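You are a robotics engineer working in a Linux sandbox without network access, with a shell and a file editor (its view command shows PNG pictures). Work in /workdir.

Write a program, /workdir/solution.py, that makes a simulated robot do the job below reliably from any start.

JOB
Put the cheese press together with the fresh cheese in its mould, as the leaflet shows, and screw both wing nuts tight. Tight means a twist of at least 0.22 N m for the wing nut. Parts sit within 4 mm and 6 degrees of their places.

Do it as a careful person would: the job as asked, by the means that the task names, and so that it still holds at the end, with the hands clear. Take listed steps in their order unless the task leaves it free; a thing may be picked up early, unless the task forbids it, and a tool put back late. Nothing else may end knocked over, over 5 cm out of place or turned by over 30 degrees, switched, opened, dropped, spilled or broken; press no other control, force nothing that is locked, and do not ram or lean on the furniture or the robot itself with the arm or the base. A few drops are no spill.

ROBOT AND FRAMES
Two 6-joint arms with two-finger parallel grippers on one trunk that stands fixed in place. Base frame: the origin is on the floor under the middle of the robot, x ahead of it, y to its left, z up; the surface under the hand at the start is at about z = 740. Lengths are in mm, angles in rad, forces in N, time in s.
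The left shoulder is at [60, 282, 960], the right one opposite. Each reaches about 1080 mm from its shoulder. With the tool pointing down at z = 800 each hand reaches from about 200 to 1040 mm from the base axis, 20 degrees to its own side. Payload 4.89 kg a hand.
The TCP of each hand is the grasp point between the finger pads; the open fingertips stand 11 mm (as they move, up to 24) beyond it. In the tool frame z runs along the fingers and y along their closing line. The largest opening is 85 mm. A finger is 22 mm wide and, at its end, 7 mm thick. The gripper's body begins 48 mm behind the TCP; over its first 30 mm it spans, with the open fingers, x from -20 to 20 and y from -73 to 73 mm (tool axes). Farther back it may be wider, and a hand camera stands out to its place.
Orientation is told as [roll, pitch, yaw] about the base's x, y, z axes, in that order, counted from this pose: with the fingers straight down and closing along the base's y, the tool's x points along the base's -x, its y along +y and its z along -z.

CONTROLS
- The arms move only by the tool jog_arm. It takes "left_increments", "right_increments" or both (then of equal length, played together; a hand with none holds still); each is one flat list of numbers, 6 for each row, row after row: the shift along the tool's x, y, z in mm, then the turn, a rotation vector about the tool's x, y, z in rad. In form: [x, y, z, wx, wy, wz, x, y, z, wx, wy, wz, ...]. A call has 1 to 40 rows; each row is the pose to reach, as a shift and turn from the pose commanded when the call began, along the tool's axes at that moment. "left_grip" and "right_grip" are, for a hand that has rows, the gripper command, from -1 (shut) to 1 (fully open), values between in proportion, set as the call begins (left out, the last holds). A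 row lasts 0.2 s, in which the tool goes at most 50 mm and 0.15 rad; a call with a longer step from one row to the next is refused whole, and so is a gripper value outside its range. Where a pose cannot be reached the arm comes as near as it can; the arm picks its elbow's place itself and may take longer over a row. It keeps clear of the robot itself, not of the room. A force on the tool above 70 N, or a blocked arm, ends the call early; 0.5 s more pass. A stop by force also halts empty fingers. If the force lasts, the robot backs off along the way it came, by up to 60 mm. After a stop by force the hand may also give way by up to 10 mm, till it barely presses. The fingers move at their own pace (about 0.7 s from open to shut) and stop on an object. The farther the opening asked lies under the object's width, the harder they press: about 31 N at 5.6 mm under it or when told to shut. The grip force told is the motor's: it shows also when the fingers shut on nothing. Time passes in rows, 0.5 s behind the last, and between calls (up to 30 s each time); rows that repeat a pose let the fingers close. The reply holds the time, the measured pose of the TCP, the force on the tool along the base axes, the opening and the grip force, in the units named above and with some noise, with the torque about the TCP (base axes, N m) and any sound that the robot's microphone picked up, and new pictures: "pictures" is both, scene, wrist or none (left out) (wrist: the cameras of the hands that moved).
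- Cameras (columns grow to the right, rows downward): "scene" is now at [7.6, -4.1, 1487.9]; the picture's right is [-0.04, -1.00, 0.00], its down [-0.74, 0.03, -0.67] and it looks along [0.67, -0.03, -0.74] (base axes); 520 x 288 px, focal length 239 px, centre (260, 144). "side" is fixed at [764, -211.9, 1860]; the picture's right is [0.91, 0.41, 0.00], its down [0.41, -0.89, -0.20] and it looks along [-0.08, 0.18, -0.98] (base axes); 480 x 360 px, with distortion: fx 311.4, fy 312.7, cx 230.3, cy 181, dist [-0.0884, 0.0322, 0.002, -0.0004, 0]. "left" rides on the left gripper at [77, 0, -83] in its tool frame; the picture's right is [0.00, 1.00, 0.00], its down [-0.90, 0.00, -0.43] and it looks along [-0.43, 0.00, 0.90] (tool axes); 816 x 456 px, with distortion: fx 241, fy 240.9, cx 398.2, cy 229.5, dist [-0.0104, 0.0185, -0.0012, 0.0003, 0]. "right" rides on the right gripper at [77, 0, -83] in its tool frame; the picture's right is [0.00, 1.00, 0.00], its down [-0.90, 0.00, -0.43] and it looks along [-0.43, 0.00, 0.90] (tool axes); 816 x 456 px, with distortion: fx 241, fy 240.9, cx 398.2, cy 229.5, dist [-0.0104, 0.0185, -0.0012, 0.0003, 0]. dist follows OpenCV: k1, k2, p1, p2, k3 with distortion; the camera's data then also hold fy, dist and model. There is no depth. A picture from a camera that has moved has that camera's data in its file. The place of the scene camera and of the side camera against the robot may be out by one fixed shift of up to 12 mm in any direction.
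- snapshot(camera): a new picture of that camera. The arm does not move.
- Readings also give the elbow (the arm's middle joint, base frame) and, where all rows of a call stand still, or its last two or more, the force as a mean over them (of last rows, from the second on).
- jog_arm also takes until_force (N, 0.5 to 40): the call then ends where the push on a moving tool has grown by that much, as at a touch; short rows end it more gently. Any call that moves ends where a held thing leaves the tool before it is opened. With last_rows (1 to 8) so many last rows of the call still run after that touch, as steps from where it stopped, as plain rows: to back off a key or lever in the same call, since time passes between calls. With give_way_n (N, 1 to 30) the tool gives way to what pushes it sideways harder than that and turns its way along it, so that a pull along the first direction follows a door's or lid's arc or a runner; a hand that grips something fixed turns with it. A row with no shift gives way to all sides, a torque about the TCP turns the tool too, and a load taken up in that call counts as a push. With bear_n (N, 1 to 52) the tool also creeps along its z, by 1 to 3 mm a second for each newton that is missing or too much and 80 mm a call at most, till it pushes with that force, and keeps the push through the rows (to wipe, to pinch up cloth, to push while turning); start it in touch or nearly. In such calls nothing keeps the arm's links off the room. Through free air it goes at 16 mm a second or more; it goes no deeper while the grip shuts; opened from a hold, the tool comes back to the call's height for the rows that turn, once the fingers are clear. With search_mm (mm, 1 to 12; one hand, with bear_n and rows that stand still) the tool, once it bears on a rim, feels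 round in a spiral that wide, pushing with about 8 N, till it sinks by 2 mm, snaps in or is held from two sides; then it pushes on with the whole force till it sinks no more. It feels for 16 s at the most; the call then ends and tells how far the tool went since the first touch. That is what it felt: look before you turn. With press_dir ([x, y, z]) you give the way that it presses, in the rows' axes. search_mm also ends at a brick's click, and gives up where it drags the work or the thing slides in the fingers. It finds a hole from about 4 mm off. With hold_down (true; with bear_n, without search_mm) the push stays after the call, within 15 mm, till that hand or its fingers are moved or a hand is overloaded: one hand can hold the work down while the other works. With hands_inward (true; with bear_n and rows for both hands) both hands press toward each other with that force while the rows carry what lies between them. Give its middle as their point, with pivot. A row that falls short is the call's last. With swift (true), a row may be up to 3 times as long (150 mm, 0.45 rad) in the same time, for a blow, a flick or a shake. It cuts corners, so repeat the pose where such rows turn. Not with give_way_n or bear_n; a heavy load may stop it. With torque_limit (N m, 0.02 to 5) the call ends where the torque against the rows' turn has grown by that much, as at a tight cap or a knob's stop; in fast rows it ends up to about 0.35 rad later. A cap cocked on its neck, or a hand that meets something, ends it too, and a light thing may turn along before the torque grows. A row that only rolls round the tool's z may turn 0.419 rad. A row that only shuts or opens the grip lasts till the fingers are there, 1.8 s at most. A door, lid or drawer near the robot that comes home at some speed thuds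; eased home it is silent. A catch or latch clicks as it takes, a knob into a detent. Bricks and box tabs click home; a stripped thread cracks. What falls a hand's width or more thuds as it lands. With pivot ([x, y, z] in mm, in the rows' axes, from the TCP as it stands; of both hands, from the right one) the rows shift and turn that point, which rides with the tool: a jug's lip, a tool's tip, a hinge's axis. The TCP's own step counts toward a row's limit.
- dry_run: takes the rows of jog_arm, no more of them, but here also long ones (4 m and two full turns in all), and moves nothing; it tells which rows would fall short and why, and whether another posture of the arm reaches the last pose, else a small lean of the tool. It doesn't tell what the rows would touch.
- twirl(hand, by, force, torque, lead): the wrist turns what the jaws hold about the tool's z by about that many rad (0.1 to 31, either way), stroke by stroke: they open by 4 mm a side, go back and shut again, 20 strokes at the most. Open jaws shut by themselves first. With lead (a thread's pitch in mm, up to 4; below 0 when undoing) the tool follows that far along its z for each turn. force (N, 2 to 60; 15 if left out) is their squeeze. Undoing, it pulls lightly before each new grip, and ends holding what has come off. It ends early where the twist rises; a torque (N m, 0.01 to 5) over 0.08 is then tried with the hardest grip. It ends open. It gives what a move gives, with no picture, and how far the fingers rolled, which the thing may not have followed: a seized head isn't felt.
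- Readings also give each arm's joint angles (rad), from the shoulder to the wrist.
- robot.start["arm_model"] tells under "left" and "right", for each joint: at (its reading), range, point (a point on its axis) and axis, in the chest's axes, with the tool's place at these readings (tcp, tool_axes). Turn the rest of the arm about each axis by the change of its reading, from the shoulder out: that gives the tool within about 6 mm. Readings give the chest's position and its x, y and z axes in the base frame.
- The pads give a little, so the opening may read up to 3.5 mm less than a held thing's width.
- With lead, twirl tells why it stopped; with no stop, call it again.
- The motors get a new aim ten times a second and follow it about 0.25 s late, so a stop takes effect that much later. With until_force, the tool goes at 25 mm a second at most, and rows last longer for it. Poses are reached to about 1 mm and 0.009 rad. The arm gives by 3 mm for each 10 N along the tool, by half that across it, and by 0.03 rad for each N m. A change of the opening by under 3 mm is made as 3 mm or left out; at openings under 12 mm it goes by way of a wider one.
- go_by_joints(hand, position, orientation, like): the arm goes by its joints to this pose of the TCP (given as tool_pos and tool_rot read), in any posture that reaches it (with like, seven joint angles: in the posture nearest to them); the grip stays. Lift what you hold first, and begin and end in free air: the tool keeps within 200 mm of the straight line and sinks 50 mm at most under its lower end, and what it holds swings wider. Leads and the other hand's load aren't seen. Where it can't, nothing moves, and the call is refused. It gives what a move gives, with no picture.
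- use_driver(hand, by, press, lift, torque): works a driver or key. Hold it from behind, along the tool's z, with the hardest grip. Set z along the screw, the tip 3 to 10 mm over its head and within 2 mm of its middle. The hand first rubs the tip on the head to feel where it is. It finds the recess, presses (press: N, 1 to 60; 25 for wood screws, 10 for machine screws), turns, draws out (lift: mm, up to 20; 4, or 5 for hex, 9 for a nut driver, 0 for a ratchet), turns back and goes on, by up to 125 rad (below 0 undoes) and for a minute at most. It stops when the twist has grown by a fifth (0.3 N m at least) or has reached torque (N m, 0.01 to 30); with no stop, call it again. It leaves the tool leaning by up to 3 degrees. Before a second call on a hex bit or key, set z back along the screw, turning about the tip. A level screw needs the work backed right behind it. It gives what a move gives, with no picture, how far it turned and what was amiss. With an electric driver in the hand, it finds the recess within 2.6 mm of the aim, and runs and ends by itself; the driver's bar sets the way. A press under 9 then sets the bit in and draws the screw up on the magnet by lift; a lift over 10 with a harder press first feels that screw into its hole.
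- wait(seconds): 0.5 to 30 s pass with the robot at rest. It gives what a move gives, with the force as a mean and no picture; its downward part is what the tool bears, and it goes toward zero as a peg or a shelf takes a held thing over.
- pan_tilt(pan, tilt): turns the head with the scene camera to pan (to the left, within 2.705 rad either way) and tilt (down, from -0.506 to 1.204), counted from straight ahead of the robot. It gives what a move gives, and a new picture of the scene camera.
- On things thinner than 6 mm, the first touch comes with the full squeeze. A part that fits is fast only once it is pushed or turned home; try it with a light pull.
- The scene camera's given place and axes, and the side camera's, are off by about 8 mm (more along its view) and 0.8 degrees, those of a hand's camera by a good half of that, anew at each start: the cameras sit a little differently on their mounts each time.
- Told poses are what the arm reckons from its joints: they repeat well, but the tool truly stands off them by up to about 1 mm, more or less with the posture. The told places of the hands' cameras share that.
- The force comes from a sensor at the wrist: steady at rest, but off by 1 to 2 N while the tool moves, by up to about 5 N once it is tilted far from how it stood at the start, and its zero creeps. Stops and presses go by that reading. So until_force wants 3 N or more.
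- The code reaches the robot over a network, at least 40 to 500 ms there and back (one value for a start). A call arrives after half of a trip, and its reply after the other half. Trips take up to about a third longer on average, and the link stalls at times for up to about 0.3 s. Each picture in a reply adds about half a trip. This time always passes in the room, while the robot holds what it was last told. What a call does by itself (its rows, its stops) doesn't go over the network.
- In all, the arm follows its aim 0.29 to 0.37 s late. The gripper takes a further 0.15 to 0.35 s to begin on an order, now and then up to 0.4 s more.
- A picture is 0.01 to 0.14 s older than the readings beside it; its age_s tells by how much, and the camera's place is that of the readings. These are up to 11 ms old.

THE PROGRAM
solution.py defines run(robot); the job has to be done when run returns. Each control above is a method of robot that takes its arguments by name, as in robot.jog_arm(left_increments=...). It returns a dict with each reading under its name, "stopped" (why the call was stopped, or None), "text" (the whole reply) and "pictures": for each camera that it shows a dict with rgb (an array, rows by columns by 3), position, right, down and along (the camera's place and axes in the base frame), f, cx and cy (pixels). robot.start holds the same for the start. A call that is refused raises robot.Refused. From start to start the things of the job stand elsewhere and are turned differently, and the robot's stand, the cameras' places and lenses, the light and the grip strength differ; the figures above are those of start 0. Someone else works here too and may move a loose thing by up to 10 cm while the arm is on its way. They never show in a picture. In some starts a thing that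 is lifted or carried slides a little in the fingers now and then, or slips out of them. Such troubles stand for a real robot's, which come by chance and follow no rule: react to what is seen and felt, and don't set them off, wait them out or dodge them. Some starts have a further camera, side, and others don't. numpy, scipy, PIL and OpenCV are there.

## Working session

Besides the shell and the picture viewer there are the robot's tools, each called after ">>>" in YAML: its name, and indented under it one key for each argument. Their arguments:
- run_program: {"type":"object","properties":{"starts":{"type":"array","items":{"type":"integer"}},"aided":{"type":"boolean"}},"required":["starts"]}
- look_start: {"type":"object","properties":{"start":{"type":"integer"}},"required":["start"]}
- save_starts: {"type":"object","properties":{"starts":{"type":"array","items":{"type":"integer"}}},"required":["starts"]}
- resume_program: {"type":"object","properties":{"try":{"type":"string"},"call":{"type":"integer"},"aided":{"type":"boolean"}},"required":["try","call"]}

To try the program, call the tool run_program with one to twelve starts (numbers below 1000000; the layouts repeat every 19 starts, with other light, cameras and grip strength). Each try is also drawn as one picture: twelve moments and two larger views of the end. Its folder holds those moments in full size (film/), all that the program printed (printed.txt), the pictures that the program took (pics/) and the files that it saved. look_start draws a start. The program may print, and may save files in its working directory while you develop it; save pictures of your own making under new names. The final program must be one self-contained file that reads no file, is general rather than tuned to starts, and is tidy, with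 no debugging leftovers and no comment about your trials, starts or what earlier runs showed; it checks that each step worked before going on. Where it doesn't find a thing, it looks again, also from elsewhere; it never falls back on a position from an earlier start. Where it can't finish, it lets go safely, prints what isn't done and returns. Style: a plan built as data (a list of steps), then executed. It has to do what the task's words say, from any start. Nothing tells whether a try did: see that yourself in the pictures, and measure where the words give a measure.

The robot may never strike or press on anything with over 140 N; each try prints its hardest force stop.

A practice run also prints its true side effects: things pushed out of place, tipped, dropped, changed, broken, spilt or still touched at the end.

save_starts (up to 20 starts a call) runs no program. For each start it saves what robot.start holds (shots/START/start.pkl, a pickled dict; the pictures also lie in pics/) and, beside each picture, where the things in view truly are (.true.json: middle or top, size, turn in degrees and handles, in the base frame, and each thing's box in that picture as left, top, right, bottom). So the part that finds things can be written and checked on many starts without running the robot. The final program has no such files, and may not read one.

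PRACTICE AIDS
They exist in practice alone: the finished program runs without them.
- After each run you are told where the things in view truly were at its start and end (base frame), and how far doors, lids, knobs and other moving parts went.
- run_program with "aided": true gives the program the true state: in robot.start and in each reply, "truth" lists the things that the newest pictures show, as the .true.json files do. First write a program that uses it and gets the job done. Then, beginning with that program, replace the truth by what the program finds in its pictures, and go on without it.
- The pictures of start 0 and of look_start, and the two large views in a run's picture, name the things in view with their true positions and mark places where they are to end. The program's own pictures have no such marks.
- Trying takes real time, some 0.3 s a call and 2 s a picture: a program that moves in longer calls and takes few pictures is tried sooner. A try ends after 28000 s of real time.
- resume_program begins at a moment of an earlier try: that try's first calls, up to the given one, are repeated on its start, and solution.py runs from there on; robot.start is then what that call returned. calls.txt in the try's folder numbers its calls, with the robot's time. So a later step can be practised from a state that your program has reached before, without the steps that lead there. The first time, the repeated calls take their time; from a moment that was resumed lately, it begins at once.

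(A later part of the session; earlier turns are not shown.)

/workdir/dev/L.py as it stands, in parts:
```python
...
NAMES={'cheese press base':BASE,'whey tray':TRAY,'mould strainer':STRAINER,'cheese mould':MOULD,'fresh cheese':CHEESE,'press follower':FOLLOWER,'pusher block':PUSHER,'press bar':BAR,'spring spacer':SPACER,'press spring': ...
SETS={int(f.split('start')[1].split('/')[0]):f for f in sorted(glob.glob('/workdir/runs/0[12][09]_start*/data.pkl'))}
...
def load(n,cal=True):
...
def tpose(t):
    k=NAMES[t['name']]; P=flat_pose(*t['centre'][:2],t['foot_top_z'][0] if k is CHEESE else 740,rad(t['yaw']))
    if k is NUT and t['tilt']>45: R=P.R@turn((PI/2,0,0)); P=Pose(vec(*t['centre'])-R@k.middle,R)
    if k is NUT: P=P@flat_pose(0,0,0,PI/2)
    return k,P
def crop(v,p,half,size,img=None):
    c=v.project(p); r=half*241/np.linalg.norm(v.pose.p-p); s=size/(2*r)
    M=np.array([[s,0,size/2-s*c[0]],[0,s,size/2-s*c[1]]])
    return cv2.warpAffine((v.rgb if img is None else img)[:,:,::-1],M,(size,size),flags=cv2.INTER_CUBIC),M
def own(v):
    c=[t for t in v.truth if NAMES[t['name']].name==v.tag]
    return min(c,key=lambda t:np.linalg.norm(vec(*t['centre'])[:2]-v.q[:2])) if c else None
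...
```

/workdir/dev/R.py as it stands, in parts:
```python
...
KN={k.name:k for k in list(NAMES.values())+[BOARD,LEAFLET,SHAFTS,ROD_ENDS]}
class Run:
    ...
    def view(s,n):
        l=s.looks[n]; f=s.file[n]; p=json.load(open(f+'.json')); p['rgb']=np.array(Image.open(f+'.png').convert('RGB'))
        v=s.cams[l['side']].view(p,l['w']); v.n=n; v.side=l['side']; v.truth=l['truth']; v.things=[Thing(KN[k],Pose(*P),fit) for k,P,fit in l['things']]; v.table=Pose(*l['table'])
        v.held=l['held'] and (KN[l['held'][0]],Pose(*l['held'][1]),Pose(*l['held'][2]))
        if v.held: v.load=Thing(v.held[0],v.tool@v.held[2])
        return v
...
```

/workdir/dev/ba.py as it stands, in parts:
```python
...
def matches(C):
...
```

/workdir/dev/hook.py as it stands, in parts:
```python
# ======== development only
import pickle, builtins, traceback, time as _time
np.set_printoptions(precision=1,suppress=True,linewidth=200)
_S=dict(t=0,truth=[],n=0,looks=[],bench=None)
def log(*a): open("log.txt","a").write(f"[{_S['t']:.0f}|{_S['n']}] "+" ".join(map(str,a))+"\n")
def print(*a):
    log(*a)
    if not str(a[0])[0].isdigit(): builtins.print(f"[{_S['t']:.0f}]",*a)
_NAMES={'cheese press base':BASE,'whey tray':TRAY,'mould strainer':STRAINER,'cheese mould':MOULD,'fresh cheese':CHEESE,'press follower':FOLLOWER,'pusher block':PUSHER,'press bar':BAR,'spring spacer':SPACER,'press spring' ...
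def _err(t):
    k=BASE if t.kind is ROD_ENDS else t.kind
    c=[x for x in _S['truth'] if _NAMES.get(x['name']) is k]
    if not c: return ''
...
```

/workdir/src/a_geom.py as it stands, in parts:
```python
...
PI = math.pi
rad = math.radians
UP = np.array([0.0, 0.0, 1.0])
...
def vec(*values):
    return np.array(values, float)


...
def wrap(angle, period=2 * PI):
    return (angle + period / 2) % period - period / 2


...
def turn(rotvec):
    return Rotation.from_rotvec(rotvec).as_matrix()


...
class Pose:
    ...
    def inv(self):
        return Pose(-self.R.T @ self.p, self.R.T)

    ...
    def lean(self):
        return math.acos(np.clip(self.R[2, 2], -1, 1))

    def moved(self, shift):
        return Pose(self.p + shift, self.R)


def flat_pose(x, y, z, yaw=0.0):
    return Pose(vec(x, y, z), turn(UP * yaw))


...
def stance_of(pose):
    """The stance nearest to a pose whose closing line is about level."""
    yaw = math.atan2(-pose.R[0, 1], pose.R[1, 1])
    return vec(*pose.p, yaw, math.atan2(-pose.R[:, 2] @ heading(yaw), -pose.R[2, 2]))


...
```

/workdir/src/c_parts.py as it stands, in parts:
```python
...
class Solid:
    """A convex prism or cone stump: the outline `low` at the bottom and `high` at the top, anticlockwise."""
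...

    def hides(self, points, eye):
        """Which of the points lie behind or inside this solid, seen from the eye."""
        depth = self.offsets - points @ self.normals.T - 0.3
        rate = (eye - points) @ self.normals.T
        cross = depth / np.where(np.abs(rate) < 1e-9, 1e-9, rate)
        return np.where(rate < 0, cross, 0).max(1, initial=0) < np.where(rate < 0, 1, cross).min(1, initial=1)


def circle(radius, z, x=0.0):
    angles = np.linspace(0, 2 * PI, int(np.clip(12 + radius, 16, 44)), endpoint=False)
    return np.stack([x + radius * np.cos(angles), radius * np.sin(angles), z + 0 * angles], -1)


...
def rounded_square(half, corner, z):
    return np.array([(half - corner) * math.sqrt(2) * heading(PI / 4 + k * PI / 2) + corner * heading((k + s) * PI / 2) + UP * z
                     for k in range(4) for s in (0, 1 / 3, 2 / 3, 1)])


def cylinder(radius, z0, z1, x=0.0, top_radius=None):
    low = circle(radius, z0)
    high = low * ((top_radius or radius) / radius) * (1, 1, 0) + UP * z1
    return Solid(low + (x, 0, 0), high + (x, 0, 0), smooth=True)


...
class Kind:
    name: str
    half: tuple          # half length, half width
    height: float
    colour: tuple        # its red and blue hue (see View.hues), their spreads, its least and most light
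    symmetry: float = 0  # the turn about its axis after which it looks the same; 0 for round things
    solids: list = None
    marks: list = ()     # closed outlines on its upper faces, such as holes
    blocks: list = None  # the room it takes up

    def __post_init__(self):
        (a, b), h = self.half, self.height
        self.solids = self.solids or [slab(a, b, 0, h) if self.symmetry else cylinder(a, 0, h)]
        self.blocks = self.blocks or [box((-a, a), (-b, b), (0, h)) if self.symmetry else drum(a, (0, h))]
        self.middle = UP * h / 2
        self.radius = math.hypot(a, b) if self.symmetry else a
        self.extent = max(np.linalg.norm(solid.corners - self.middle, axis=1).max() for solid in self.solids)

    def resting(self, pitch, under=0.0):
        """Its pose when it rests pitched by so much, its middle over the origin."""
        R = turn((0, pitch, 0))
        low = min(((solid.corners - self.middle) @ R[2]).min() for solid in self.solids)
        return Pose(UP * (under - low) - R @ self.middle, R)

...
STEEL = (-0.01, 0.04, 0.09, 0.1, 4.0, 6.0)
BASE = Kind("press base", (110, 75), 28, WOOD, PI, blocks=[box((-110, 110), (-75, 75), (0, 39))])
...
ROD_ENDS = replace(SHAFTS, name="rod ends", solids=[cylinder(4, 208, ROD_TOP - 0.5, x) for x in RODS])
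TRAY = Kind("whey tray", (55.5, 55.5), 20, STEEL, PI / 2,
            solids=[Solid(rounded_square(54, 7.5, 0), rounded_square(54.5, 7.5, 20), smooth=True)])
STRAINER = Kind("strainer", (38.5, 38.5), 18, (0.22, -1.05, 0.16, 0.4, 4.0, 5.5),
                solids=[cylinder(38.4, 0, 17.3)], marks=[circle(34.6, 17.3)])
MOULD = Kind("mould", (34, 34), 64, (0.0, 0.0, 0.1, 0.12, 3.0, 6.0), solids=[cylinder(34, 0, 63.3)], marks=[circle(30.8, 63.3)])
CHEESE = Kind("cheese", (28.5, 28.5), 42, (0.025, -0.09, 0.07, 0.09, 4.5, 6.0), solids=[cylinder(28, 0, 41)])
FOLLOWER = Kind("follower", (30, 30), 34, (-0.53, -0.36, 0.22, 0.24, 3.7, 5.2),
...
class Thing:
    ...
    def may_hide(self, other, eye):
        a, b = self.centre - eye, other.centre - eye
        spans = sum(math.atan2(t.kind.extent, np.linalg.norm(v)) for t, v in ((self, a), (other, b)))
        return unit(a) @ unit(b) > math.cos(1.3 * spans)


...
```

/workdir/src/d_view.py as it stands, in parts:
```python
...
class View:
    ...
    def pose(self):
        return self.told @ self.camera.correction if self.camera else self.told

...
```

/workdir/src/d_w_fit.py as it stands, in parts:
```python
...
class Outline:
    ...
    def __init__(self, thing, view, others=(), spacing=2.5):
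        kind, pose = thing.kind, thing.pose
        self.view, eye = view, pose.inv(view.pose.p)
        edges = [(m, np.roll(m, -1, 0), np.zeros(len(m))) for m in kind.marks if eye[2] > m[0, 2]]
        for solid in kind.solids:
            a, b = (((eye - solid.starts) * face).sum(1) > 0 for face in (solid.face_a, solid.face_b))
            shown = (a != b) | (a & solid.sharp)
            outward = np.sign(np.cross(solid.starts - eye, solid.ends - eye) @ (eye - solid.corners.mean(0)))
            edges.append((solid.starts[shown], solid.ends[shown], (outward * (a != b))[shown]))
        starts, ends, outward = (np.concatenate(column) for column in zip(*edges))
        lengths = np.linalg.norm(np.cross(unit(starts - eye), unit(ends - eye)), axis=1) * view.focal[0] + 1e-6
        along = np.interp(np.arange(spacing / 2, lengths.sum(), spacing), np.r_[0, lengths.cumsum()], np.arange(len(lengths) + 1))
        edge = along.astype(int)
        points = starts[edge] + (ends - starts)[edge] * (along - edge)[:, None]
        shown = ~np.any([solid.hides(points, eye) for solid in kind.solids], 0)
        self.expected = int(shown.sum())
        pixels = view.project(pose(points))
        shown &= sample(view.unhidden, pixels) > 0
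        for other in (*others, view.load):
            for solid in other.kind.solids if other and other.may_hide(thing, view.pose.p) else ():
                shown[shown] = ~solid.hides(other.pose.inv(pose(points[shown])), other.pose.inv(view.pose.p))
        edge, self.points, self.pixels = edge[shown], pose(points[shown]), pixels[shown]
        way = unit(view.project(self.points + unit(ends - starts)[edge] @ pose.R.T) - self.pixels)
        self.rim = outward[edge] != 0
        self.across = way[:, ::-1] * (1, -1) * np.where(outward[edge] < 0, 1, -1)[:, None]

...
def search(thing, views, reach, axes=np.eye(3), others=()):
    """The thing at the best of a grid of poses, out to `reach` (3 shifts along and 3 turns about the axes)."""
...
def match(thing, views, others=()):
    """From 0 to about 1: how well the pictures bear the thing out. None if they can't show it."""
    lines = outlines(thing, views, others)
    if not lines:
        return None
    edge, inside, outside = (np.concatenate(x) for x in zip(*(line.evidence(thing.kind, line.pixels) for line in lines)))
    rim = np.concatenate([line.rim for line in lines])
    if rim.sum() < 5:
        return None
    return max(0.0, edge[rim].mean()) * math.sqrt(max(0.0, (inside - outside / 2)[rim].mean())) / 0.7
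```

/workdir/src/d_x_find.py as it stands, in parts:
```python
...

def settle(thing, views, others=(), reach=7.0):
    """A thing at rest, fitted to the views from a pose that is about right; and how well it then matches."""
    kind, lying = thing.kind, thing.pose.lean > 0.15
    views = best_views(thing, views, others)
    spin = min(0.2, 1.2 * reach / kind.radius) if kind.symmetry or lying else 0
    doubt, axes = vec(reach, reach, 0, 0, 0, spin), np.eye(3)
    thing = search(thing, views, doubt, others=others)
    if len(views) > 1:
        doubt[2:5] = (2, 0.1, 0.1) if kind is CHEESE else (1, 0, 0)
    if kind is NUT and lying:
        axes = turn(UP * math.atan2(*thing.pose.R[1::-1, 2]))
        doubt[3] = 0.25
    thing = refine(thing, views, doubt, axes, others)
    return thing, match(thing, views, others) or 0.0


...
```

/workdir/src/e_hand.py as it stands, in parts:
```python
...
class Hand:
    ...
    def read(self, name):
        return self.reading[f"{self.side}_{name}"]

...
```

View /workdir/v/a.png

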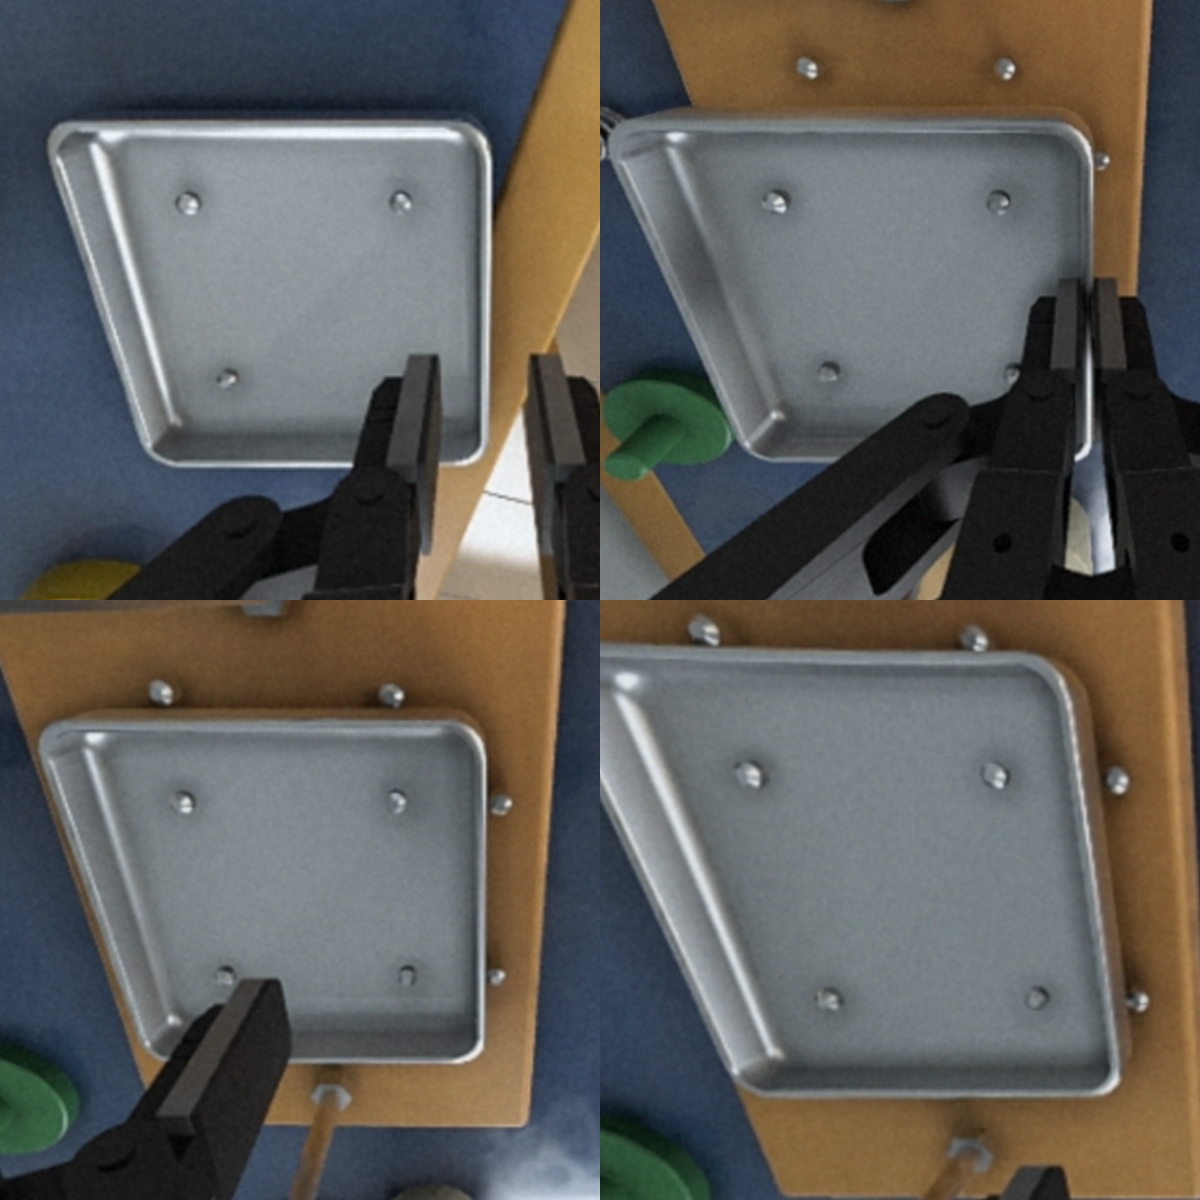

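```bash
cd /workdir/dev; cat > s2.py <<'E'
from R import *
ims=[]
for name,ns in (('021_start38',(125,127,0)),('021_start48',None)):
    r=Run(name)
    ns=[n for n,l in r.looks.items() if any(t['name']=='fresh cheese' and abs(t['foot_top_z'][0]-780)<3 for t in l['truth'])][:3]
    for n in ns:
        v=r.view(n); t=[x for x in v.truth if x['name']=='fresh cheese'][0]; m=[x for x in v.truth if x['name']=='cheese mould'][0]; print(n,t['centre'],m['centre'],v.pose.p-t['centre'])
        im,M=crop(v,vec(*t['centre'])+UP*30,55,400); ims.append(im)
cv2.imwrite('/workdir/v/a.png',np.vstack([np.hstack(ims[:3]),np.hstack(ims[3:])]))
E
python s2.py
```

```text
125 [656.0, 28.0, 801.0] [656.0, 26.0, 812.0] [ 58.95  65.55 183.4 ]
127 [656.0, 28.0, 801.0] [656.0, 26.0, 812.0] [ 65.25   0.65 205.2 ]
130 [656.0, 28.0, 801.0] [656.0, 26.0, 812.0] [ 38.54  71.98 191.18]
159 [596.0, -77.0, 801.0] [594.0, -79.0, 812.0] [-55.39 -56.98 186.22]
161 [596.0, -77.0, 801.0] [594.0, -79.0, 812.0] [-60.68   8.3  208.72]
164 [596.0, -77.0, 801.0] [594.0, -79.0, 812.0] [-74.95 -43.86 185.13]
```

View /workdir/v/a.png

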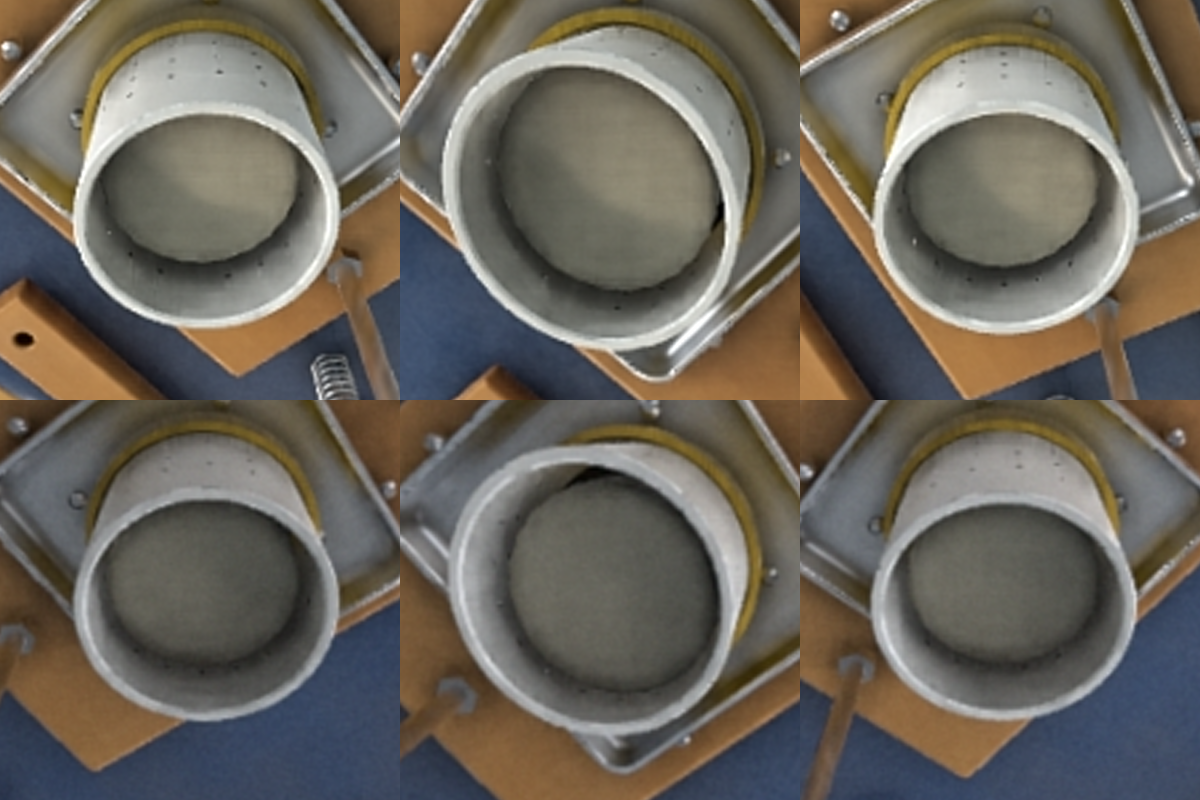

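```bash
cd /workdir/dev; cat > s3.py <<'E'
from R import *
G=[]
for n in SETS:
    st,cams,V=load(n); vs=[v for v in V if v.tag=='whey tray']
    if vs and own(vs[0]): G.append((vs,tpose(own(vs[0]))[1]))
for name in ('021_start38','021_start40','021_start48'):
    r=Run(name); ns=list(r.looks)
    for a,b in zip(ns,ns[1:]):
        if b-a==2 and a>32 and a<110 and r.looks[a]['side']==r.looks[b]['side']:
            v,w=r.view(a),r.view(b); t=[x for x in w.truth if x['name']=='whey tray']
            if t and not v.held and t[0]['tilt']==0 and np.linalg.norm(v.pose.p-t[0]['centre'])<220 and not any(x['name']=='mould strainer' and x['centre'][2]>770 for x in w.truth):
                G.append(([v,w],flat_pose(*t[0]['centre'][:2],t[0]['foot_top_z'][0],rad(t[0]['yaw']))))
print(len(G),[len(g[0]) for g in G])
for half,c,z0,z1 in [(h,8,z-.6,z) for h in (54.5,55,55.5) for z in (18.5,19.5)]+[(55,6,18.4,19),(55,10,18.4,19)]:
    K=replace(TRAY,solids=[Solid(rounded_square(half,c,z0),rounded_square(half,c,z1),smooth=True)]); E=[];Q=[]
    for vs,P in G:
        t,q=settle(Thing(K,P.moved(vec(2,-2,0))),vs[:3],(),5); d=t.pose.p-P.p; E.append(np.r_[d,np.degrees(wrap(t.pose.yaw-P.yaw))]); Q.append(q)
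    E=np.array(E); print(half,c,z1,'mean',E.mean(0),'sd',E.std(0),'max',np.abs(E).max(0),'q',np.mean(Q).round(2),np.min(Q).round(2))
E
OMP_NUM_THREADS=1 python s3.py
```

```text
15 [1, 1, 1, 1, 1, 1, 1, 1, 1, 1, 1, 2, 2, 2, 2]
54.5 8 18.5 mean [0.21 0.24 0.18 0.01] sd [0.86 0.86 0.47 0.45] max [2.08 2.26 1.37 1.23] q 1.03 0.9
54.5 8 19.5 mean [-0.23  0.21 -0.01  0.13] sd [1.24 1.02 0.43 0.29] max [2.51 2.28 1.22 0.55] q 1.07 0.99
55 8 18.5 mean [0.15 0.21 0.06 0.13] sd [0.97 0.81 0.35 0.32] max [2.25 2.06 1.09 0.62] q 1.08 0.98
55 8 19.5 mean [ 0.01  0.1  -0.02  0.12] sd [1.23 0.78 0.63 0.31] max [2.76 1.75 1.61 0.54] q 1.04 0.62
55.5 8 18.5 mean [0.42 0.11 0.01 0.13] sd [1.1  0.97 0.77 0.33] max [2.62 2.28 1.9  0.55] q 1.03 0.6
55.5 8 19.5 mean [ 0.45  0.09 -0.23  0.12] sd [1.17 1.01 0.86 0.31] max [2.82 2.25 2.82 0.55] q 0.97 0.5
55 6 19 mean [0.02 0.15 0.04 0.13] sd [1.16 0.79 0.59 0.32] max [2.46 1.88 1.98 0.54] q 1.02 0.74
55 10 19 mean [ 0.16  0.19 -0.    0.13] sd [1.02 0.8  0.26 0.32] max [2.44 1.85 0.7  0.54] q 1.07 0.85
```

```bash
cd /workdir/dev; python - <<'E'
s=open('s3.py').read()
s=s[:s.index('for half,c,z0,z1')]+'''
import pickle
def pins(z,r): return [circle(r,z)+(x,y,0) for x in (-30,30) for y in (-30,30)]
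for half,c,z1,inner,pin in [(55,9,19,None,None),(55.2,9,19,52.6,None),(55,9,19,53,None),(55.2,9,18.5,52.6,None),(55.2,9,19,52,None),(54.7,9,18.7,None,None),(54.7,9,18.7,52.3,None),(54.7,9,18.7,52.8,None)]:
    K=replace(TRAY,solids=[Solid(rounded_square(half,c,z1-.6),rounded_square(half,c,z1),smooth=True)],marks=[rounded_square(inner,c-2.5,z1+.1)] if inner else []); E=[];Q=[]
    for vs,P in G:
      for d0 in (vec(2,-2,0),vec(-2,1,0)):
        t,q=settle(Thing(K,P.moved(d0)),vs[:3],(),5); d=t.pose.p-P.p; Y=turn(UP*-stance_of(vs[0].tool)[3]); E.append(np.r_[Y@d,np.degrees(wrap(t.pose.yaw-P.yaw))]); Q.append(q)
    E=np.array(E); print(half,c,z1,inner,'mean',E.mean(0),'sd',E.std(0),'max',np.abs(E).max(0),'q',np.mean(Q).round(2),np.min(Q).round(2))
print(E[::2])
'''
open('s3.py','w').write(s)
E
OMP_NUM_THREADS=1 python s3.py
```

```text
15 [1, 1, 1, 1, 1, 1, 1, 1, 1, 1, 1, 2, 2, 2, 2]
55 9 19 None mean [-0.03  0.68  0.08  0.12] sd [0.97 0.78 0.61 0.32] max [2.19 2.12 2.19 0.53] q 1.07 0.81
55.2 9 19 52.6 mean [0.13 0.65 0.07 0.13] sd [0.97 0.84 0.8  0.31] max [2.41 2.3  1.91 0.59] q 1.07 0.65
55 9 19 53 mean [-0.06  0.55  0.13  0.09] sd [0.94 0.98 0.42 0.37] max [2.11 2.34 1.73 1.16] q 1.05 0.69
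55.2 9 18.5 52.6 mean [0.18 0.66 0.18 0.11] sd [0.96 0.83 0.85 0.31] max [2.44 2.09 2.35 0.56] q 1.09 0.81
55.2 9 19 52 mean [0.09 0.64 0.18 0.13] sd [0.99 0.79 0.79 0.34] max [2.42 2.04 2.18 0.6 ] q 1.04 0.67
54.7 9 18.7 None mean [-0.27  0.63  0.13  0.05] sd [0.91 0.72 0.42 0.33] max [1.76 2.18 1.37 0.87] q 1.06 0.95
54.7 9 18.7 52.3 mean [-0.39  0.59  0.26  0.12] sd [0.96 0.85 0.77 0.34] max [1.78 2.47 3.05 0.94] q 1.06 0.96
54.7 9 18.7 52.8 mean [-0.37  0.71  0.29  0.07] sd [0.94 0.81 0.54 0.3 ] max [1.91 2.51 1.76 0.59] q 1.06 0.94
[[-0.18  0.09  0.    0.1 ]
 [-1.41  0.41  0.   -0.07]
 [-0.25  0.02  0.    0.14]
 [-1.66  1.81  0.   -0.33]
 [-0.86  0.57  0.    0.15]
 [-0.39  0.14  0.   -0.05]
 [ 1.77  0.95  0.   -0.54]
 [ 1.31  0.09  0.    0.39]
 [-0.36  0.37  0.   -0.21]
 [ 0.13  0.02  0.    0.  ]
 [-1.91 -0.03  0.    0.3 ]
 [-0.29  2.51  1.75  0.39]
 [-0.67  1.    1.17  0.38]
 [-1.21 -0.13  0.52 -0.26]
 [ 0.13  2.02  0.98  0.57]]
```

```bash
cd /workdir; python - <<'E'
import re
def sub(f,a,b,n=1):
    s=open(f).read(); assert s.count(a)>=1,(f,a); open(f,'w').write(s.replace(a,b))
sub('src/c_parts.py','''TRAY = Kind("whey tray", (55.5, 55.5), 20, STEEL, PI / 2,
            solids=[Solid(rounded_square(54, 7.5, 0), rounded_square(54.5, 7.5, 20), smooth=True)])''','''TRAY = Kind("whey tray", (55.5, 55.5), 20, STEEL, PI / 2,  # its walls mirror what is round them, so only its rim counts
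            solids=[Solid(*(rounded_square(54.8, 9, z) for z in (18.2, 18.8)), smooth=True)])''')
sub('src/c_parts.py','''    blocks: list = None  # the room it takes up
''','''    blocks: list = None  # the room it takes up
    bore: float = 0      # the radius of an opening that one can look into
''')
sub('src/c_parts.py','''    def resting(self, pitch, under=0.0):
        """Its pose when it rests pitched by so much, its middle over the origin."""
        R = turn((0, pitch, 0))
        low = min(((solid.corners - self.middle) @ R[2]).min() for solid in self.solids)
''','''    def hides(self, points, eye):
        hidden = np.any([solid.hides(points, eye) for solid in self.solids], 0)
        if self.bore and eye[2] > self.height:
            at_top = points + (eye - points) * (self.height - points[:, 2:]) / np.maximum(eye[2] - points[:, 2:], 1)
            hidden &= np.maximum(np.hypot(*points.T[:2]), np.hypot(*at_top.T[:2]) + 1) > self.bore
        return hidden

    def resting(self, pitch, under=0.0):
        """Its pose when it rests pitched by so much, its middle over the origin."""
        R = turn((0, pitch, 0))
        low = min(((solid.corners - self.middle) @ R[2]).min() for solid in self.solids) if pitch else -self.height / 2
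''')
sub('src/c_parts.py','''MOULD = Kind("mould", (34, 34), 64, (0.0, 0.0, 0.1, 0.12, 3.0, 6.0), solids=[cylinder(34, 0, 63.3)], marks=[circle(30.8, 63.3)])''','''MOULD = Kind("mould", (34, 34), 64, (0.0, 0.0, 0.1, 0.12, 3.0, 6.0),
             solids=[cylinder(34, 0, 63.3)], marks=[circle(30.8, 63.3)], bore=30.8)''')
sub('src/d_w_fit.py','''        shown = ~np.any([solid.hides(points, eye) for solid in kind.solids], 0)
''','''        shown = ~np.any([solid.hides(points, eye) for solid in kind.solids], 0)
''')
sub('src/d_w_fit.py','''            for solid in other.kind.solids if other and other.may_hide(thing, view.pose.p) else ():
                shown[shown] = ~solid.hides(other.pose.inv(pose(points[shown])), other.pose.inv(view.pose.p))
''','''            if other and other.may_hide(thing, view.pose.p):
                shown[shown] = ~other.kind.hides(other.pose.inv(pose(points[shown])), other.pose.inv(view.pose.p))
''')
sub('src/d_w_fit.py','''    return max(0.0, edge[rim].mean()) * math.sqrt(max(0.0, (inside - outside / 2)[rim].mean())) / 0.7
''','''    in_shade = thing.kind is CHEESE and thing.fitted
    return max(0.0, edge[rim].mean()) * math.sqrt(0.5 if in_shade else max(0.0, (inside - outside / 2)[rim].mean())) / 0.7
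''')
sub('src/d_x_find.py','''def settle(thing, views, others=(), reach=7.0):
    """A thing at rest, fitted to the views from a pose that is about right; and how well it then matches."""
''','''def settle(thing, views, others=(), reach=7.0, perched=False):
    """A thing at rest, fitted to the views from a pose that is about right; and how well it then matches.

    One that may be `perched` on something is free to be higher and to lean."""
''')
sub('src/d_x_find.py','''    thing = search(thing, views, doubt, others=others)
    if len(views) > 1:
        doubt[2:5] = (2, 0.1, 0.1) if kind is CHEESE else (1, 0, 0)
''','''    thing = search(thing, views, doubt + (0, 0, 4 * perched, 0, 0, 0), others=others)
    if len(views) > 1:
        doubt[2:5] = (2 + 2 * perched, 0.1, 0.1) if kind is CHEESE or perched else (1, 0, 0)
''')
E
cd dev; cat > s4.py <<'E'
from R import *
import re
H={TRAY:31,STRAINER:35,MOULD:40,CHEESE:40}
for name in ('021_start38','021_start40','021_start48'):
    r=Run(name); ns=list(r.looks); seen=set()
    for line in open(r.d+'/log.txt'):
        m=re.match(r'\[\d+\|(\d+)\]   (?:seated (.*) in base|trouble: the (cheese) is not to be)',line)
        if not m: continue
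        n=int(m[1]); k=KN[m[2] or m[3]]; vs=[r.view(x) for x in ns[ns.index(n)-1:ns.index(n)+1]]
        W=vs[1].things; t=[x for x in W if x.kind is k][-1]; B=[x for x in W if x.kind is BASE][0]
        t=Thing(k,flat_pose(*t.pose.p[:2],B.pose.p[2]+H[k],t.pose.yaw),True); others=[x for x in W if x.kind not in(k,ROD_ENDS)]
        T=[x for x in vs[1].truth if NAMES[x['name']] is k][0]; TB=[x for x in vs[1].truth if NAMES[x['name']] is BASE][0]
        s,q=settle(t,vs,others,7,True)
        print(name[-2:],k.name,'est',s.centre-B.pose.p-(0,0,H[k]+k.height/2),f'{math.degrees(s.pose.lean):.1f}','true',vec(*T['centre'])-(*TB['centre'][:2],740+H[k]+k.height/2),T['tilt'],[round(match(s,[v],others) or 0,2) for v in vs])
E
OMP_NUM_THREADS=1 python s4.py
```

```text
38 whey tray est [ 1.02 -1.32  1.16] 0.5 true [-1.  0.  0.] 0 [np.float64(1.11), np.float64(1.07)]
38 strainer est [-1.23  0.7   0.36] 0.9 true [-2.  0.  0.] 0 [np.float64(0.85), np.float64(0.85)]
38 mould est [-1.37  0.49  0.05] 0.6 true [-2.  0.  0.] 0 [np.float64(1.11), np.float64(0.99)]
38 cheese est [-0.75  1.85 -0.59] 2.4 true [-2.  2.  0.] 0 [np.float64(0.64), np.float64(0.59)]
40 whey tray est [-10.26  -0.1    4.45] 3.9 true [-11.  -1.   4.] 4 [np.float64(1.06), np.float64(0.98)]
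48 whey tray est [-2.77  1.93  3.91] 3.6 true [-2.  1.  3.] 4 [np.float64(1.11), np.float64(1.13)]
48 strainer est [-0.51  3.43  0.49] 1.0 true [0. 3. 0.] 0 [np.float64(0.83), np.float64(0.81)]
48 mould est [-0.77  3.52  0.24] 0.5 true [0. 3. 0.] 0 [np.float64(1.06), np.float64(0.92)]
48 cheese est [ 1.76  4.55 -1.01] 3.8 true [2. 5. 0.] 0 [np.float64(0.5), np.float64(0.54)]
```

```bash
cd /workdir; grep -v 'refit press' runs/021_start40/log.txt | cut -c1-330 | sed -n '2,24p'; grep -E 'trouble|hunted|left the' runs/021_start48/log.txt | cut -c1-250 | head
```

```text
[3|2]    > jog_arm {} pos [ 625.3 -397.4 1059.9] F [-0.1  0.1 -0.5] T [0.0, 0.0, 0.0] w 85.2  right joints allow a turn about the tool's z of: [3.142, -2.793]
[6|3]    > jog_arm {} pos [ 360.1 -380.  1129.4] F [ 0.1  0.  -0.2] T [0.0, 0.02, -0.01] w 85.2  right joints allow a turn about the tool's z of: [3.316, -2.618]
[10|4]    > jog_arm {} pos [ 734.6  309.9 1059.9] F [-0.4  0.3 -1. ] T [-0.03, -0.02, 0.02] w 85.2  left joints allow a turn about the tool's z of: [2.967, -2.967]
[14|6]    > jog_arm {} pos [ 675.2  170.1 1060.1] F [ 0.5  0.8 -0.1] T [-0.1, 0.07, 0.01] w 85.2  left joints allow a turn about the tool's z of: [4.712, -1.222]
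[18|8]    > jog_arm {} pos [ 675.1  170.3 1060.2] F [ 0.6  0.5 -0.4] T [-0.06, 0.09, 0.0] w 85.2  left joints allow a turn about the tool's z of: [3.142, -2.793]
[22|10]    > jog_arm {} pos [ 675.   170.4 1060.2] F [ 0.5  0.3 -0.5] T [-0.03, 0.08, 0.01] w 85.2  left joints allow a turn about the tool's z of: [1.571, -4.363]
[26|12]    > jog_arm {} pos [ 674.8  169.7 1060.2] F [ 0.4 -0.1  0. ] T [0.02, 0.06, 0.0] w 85.2  left joints allow a turn about the tool's z of: [0.349, -5.585]
[32|14]    > jog_arm {} pos [ 655.1  140.3 1099.9] F [-0.4  0.3 -2.1] T [0.05, 0.08, 0.02] w 85.2  left joints allow a turn about the tool's z of: [2.793, -3.142]
[35|16]    > jog_arm {} pos [ 734.8   40.  1059.8] F [ 0.1  0.9 -0.8] T [-0.12, 0.05, 0.03] w 85.2  left joints allow a turn about the tool's z of: [3.316, -2.618]
[41|18]    > jog_arm {} pos [ 360.1  429.9 1130.3] F [ 0.6  0.1 -0.2] T [-0.01, 0.08, 0.0] w 85.2  left joints allow a turn about the tool's z of: [2.443, -3.491]
[45|19]    > jog_arm {} pos [ 714.8 -390.  1060.2] F [-0.6  0.5  0.2] T [-0.08, -0.09, 0.02] w 85.2  right joints allow a turn about the tool's z of: [3.142, -2.793]
[50|21]    > jog_arm {} pos [ 675.4 -290.4 1060.1] F [ 0.  -0.4 -0.2] T [0.06, -0.02, 0.01] w 85.2  right joints allow a turn about the tool's z of: [1.396, -4.538]
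[54|23]    > jog_arm {} pos [ 674.5 -290.4 1060.1] F [-0.2 -0.2 -0.1] T [0.03, -0.03, 0.01] w 85.2  right joints allow a turn about the tool's z of: [2.967, -2.967]
[58|25]    > jog_arm {} pos [ 674.9 -289.4 1059.9] F [ 0.1 -0.4 -0.5] T [0.06, 0.02, 0.0] w 85.2  right joints allow a turn about the tool's z of: [4.538, -1.396]
[62|27]    > jog_arm {} pos [ 675.2 -290.  1059.8] F [-0.1  0.1 -0.1] T [-0.02, -0.03, 0.0] w 85.2  right joints allow a turn about the tool's z of: [5.76, -0.175]
[67|29]    > jog_arm {} pos [ 655.  -260.1 1100.1] F [-0.2  0.8  1. ] T [-0.08, -0.1, 0.04] w 85.2  right joints allow a turn about the tool's z of: [3.316, -2.618]
[70|31]    > jog_arm {} pos [ 754.5 -119.7 1060.4] F [-0.1  0.1  0.2] T [-0.03, -0.02, -0.01] w 85.2  right joints allow a turn about the tool's z of: [2.793, -3.142]
[70|32] surveyed [709.1 -65.1 739.4] [] [(array([ 4. , -2. ,  1.5]), array([1.1, 1.1, 1.1])), (array([-0.4,  1.9, -1.6]), array([1.1, 1.1, 1.1]))]
[70|32] 1. see that the base stands within reach
[94|33]    > jog_arm {} pos [ 360.  -380.  1129.4] F [ 0.2 -0.4 -0.5] T [0.05, 0.03, 0.0] w 85.2  right joints allow a turn about the tool's z of: [3.316, -2.618]
[95|34]    > jog_arm {'left_grip': 0.9058823529411764} pos [ 360.2  429.9 1130.2] F [ 0.5 -0.1 -0.2] T [0.02, 0.07, 0.0] w 81.2  left joints allow a turn about the tool's z of: [2.443, -3.491]
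[100|35]    > jog_arm {} pos [737.  116.2 835.4] F [ 0.2  0.5 -0.3] T [-0.08, 0.04, 0.0] w 81.2  left joints allow a turn about the tool's z of: [4.887, -1.222]
[103|37]    > jog_arm {} pos [737.8  51.2 814.2] F [0.5 0.4 0. ] T [-0.05, 0.09, 0.01] w 81.2  left joints allow a turn about the tool's z of: [4.887, -1.047]
[186|90]    > jog_arm {} pos [692.6 322.3 829.7] F [ 0.1  0.4 -0.4] T [-0.06, 0.02, -0.01] w 58.2 stopped in row 4 (left hand): the held thing left the tool; the commanded pose is now the measured one left joints allow a turn about the tool's z of: [
[186|90]   trouble: it has slipped out of the fingers
[236|113]   hunted mould [697.3 319.8 772.1] err [2.3 1.8 0.1] tilt 0.0/0
[310|161]   trouble: the cheese is not to be seen in its seat
[477|227]   trouble: the cheese is nowhere to be seen
[621|288]   trouble: the cheese is nowhere to be seen
[765|349]   trouble: the cheese is nowhere to be seen
[909|410]   trouble: the cheese is nowhere to be seen
[1052|471]   trouble: the cheese is nowhere to be seen
```

View /workdir/runs/021_start40/film.png

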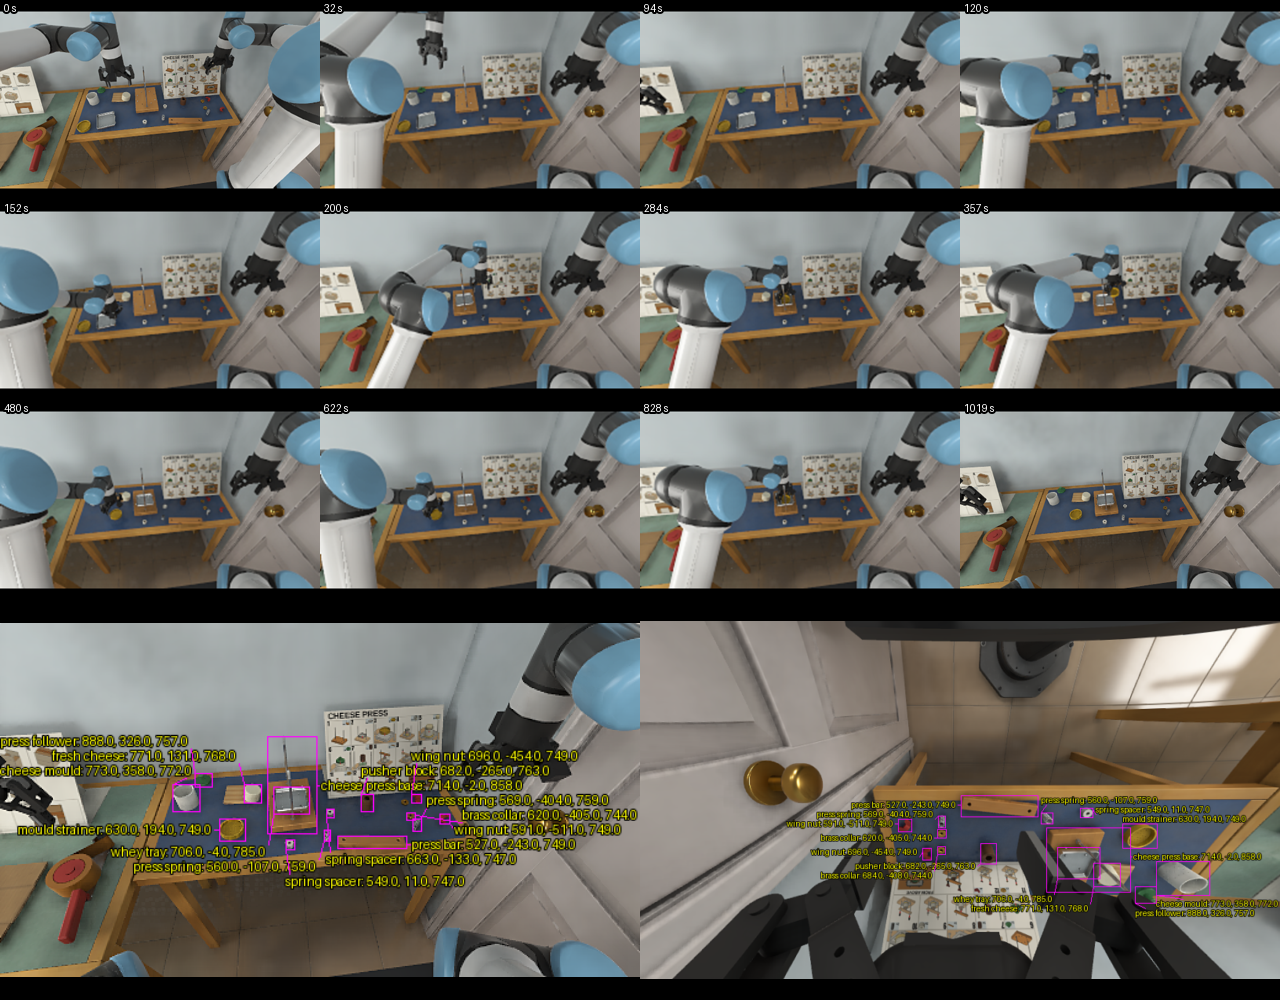

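```bash
cd /workdir; sed -E "s/(left|right) joints allow[^]]*\]//" runs/021_start40/log.txt | grep -vE "> jog_arm \{('[a-z]*_grip[^}]*)?\} pos" | cut -c1-420 | sed -n '3,26p'
```

```text
[103|38]   refit press base shift [-0.2  0.1 -0.5] q [0.85, 0.8] err [-0.5 -0.1 -1.9] tilt 0.0/0 dyaw 0.3
[107|40]    > jog_arm {'until_force': 6} pos [737.5  51.  788.8] F [0.2 0.2 0.5] T [-0.02, 0.03, 0.01] w 81.2  
[109|41]   gripped press base left w 66.0 f 36.8 at [737.2  50.9 788.7   1.6   0. ] place [737.8  50.8 789.2   1.6   0. ] merit 3
[111|42]    > jog_arm {'until_force': 25} pos [719.7  46.6 788.4] F [ 2.4  2.3 -0.2] T [0.09, -0.39, 0.25] w 66.0  
[115|45]   refit press base shift [0.6 0.4 0. ] q [0.85] err [-0.5  0.8 -1.9] tilt 0.0/0 dyaw -0.1
[115|45]   trouble: a rod is out of reach
[124|51]   refit press base shift [ 0.1 -0.2  0.1] q [0.85, 0.81] err [-0.4  0.6 -1.8] tilt 0.0/0 dyaw -0.2
[128|53]    > jog_arm {'until_force': 6} pos [719.5  46.9 789.3] F [ 0.4 -0.1  0.4] T [0.01, 0.05, 0.01] w 81.2  
[130|54]   gripped press base left w 66.0 f 36.7 at [719.6  46.6 788.8   1.6   0. ] place [719.5  46.8 788.7   1.6   0. ] merit 3
[132|55]    > jog_arm {'until_force': 25} pos [714.1  64.5 788.9] F [ 1.1 -3.1  1.6] T [-0.01, 0.71, 0.04] w 66.0  
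[136|58]   refit press base shift [-0.1  0.3  0. ] q [0.75] err [ 0.   0.3 -1.8] tilt 0.0/0 dyaw -0.1
[136|58] 2. set the whey tray between the pins of the base
[146|63]   refit whey tray shift [-0.4 -0.5 -1.3] q [1.19, 1.07] err [-0.2  0.  -0.9] tilt 0.0/0 dyaw 0.1
[150|65]    > jog_arm {'until_force': 6} pos [598.1 196.4 772.4] F [0.2 0.  0.4] T [-0.01, 0.03, -0.01] w 20.8  
[152|66]   gripped whey tray left w 2.8 f 32.3 at [598.3 196.4 772.2   0.2   0. ] place [717.8 -50.1 802.3   0.    0. ] merit 2
[161|69]   held whey tray shift [ 0.7 -0.6  0.3] turn [0.8 0.5 0. ] q 0.68 err [-1.4  0.  -1. ] tilt 1.0/1 dyaw 0.2 w 2.8
[164|71]   held whey tray shift [-2.9 -0.1  3.6] turn [  0.  -11.4   0.3] q 0.64 err [ 3.2 -0.1 -3.9] tilt 11.2/1 dyaw -0.1 w 2.8
[164|71]   refit press base shift [0.7 0.6 0.3] q [0.64, 0.99] err [ 0.8  0.9 -1.5] tilt 0.0/0 dyaw -0.1
[164|71]   refit press base shift [ 0. -0.  0.] q [0.64, 0.96] err [ 0.8  0.9 -1.5] tilt 0.0/0 dyaw -0.1
[170|74]    > jog_arm {'until_force': 4} pos [721.6 -49.4 813.1] F [0.1 0.2 0. ] T [-0.04, -0.01, 0.03] w 2.8 stopped in row 10 (left hand): the force on the tool changed by as much as was asked; the commanded pose now lies on the row's line, as far along as the tool got 
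[170|74]   lower short 6.7 F [0.1 0.2 0. ] off [ 0.4 -0.1  6.7] stop
[188|75]    > jog_arm {'bear_n': 5, 'search_mm': 3.5} pos [715.8 -49.7 807.4] F [ 2.5 -1.5  3.6] T [-0.04, 0.13, -0.01] w 2.8   the left tool went since the first touch: [-6.0, -0.4, -5.7]
[189|76]    > jog_arm {'until_force': 4} pos [715.2 -49.2 806.7] F [ 0.5  0.7 -0.4] T [0.0, 0.0, -0.03] w 2.8 stopped in row 2 (left hand): the force on the tool changed by as much as was asked; the commanded pose now lies on the row's line, as far along as the tool got 
[189|76]   lower short 0.3 F [ 0.5  0.7 -0.4] off [-0.6  0.5  0.3] stop
```

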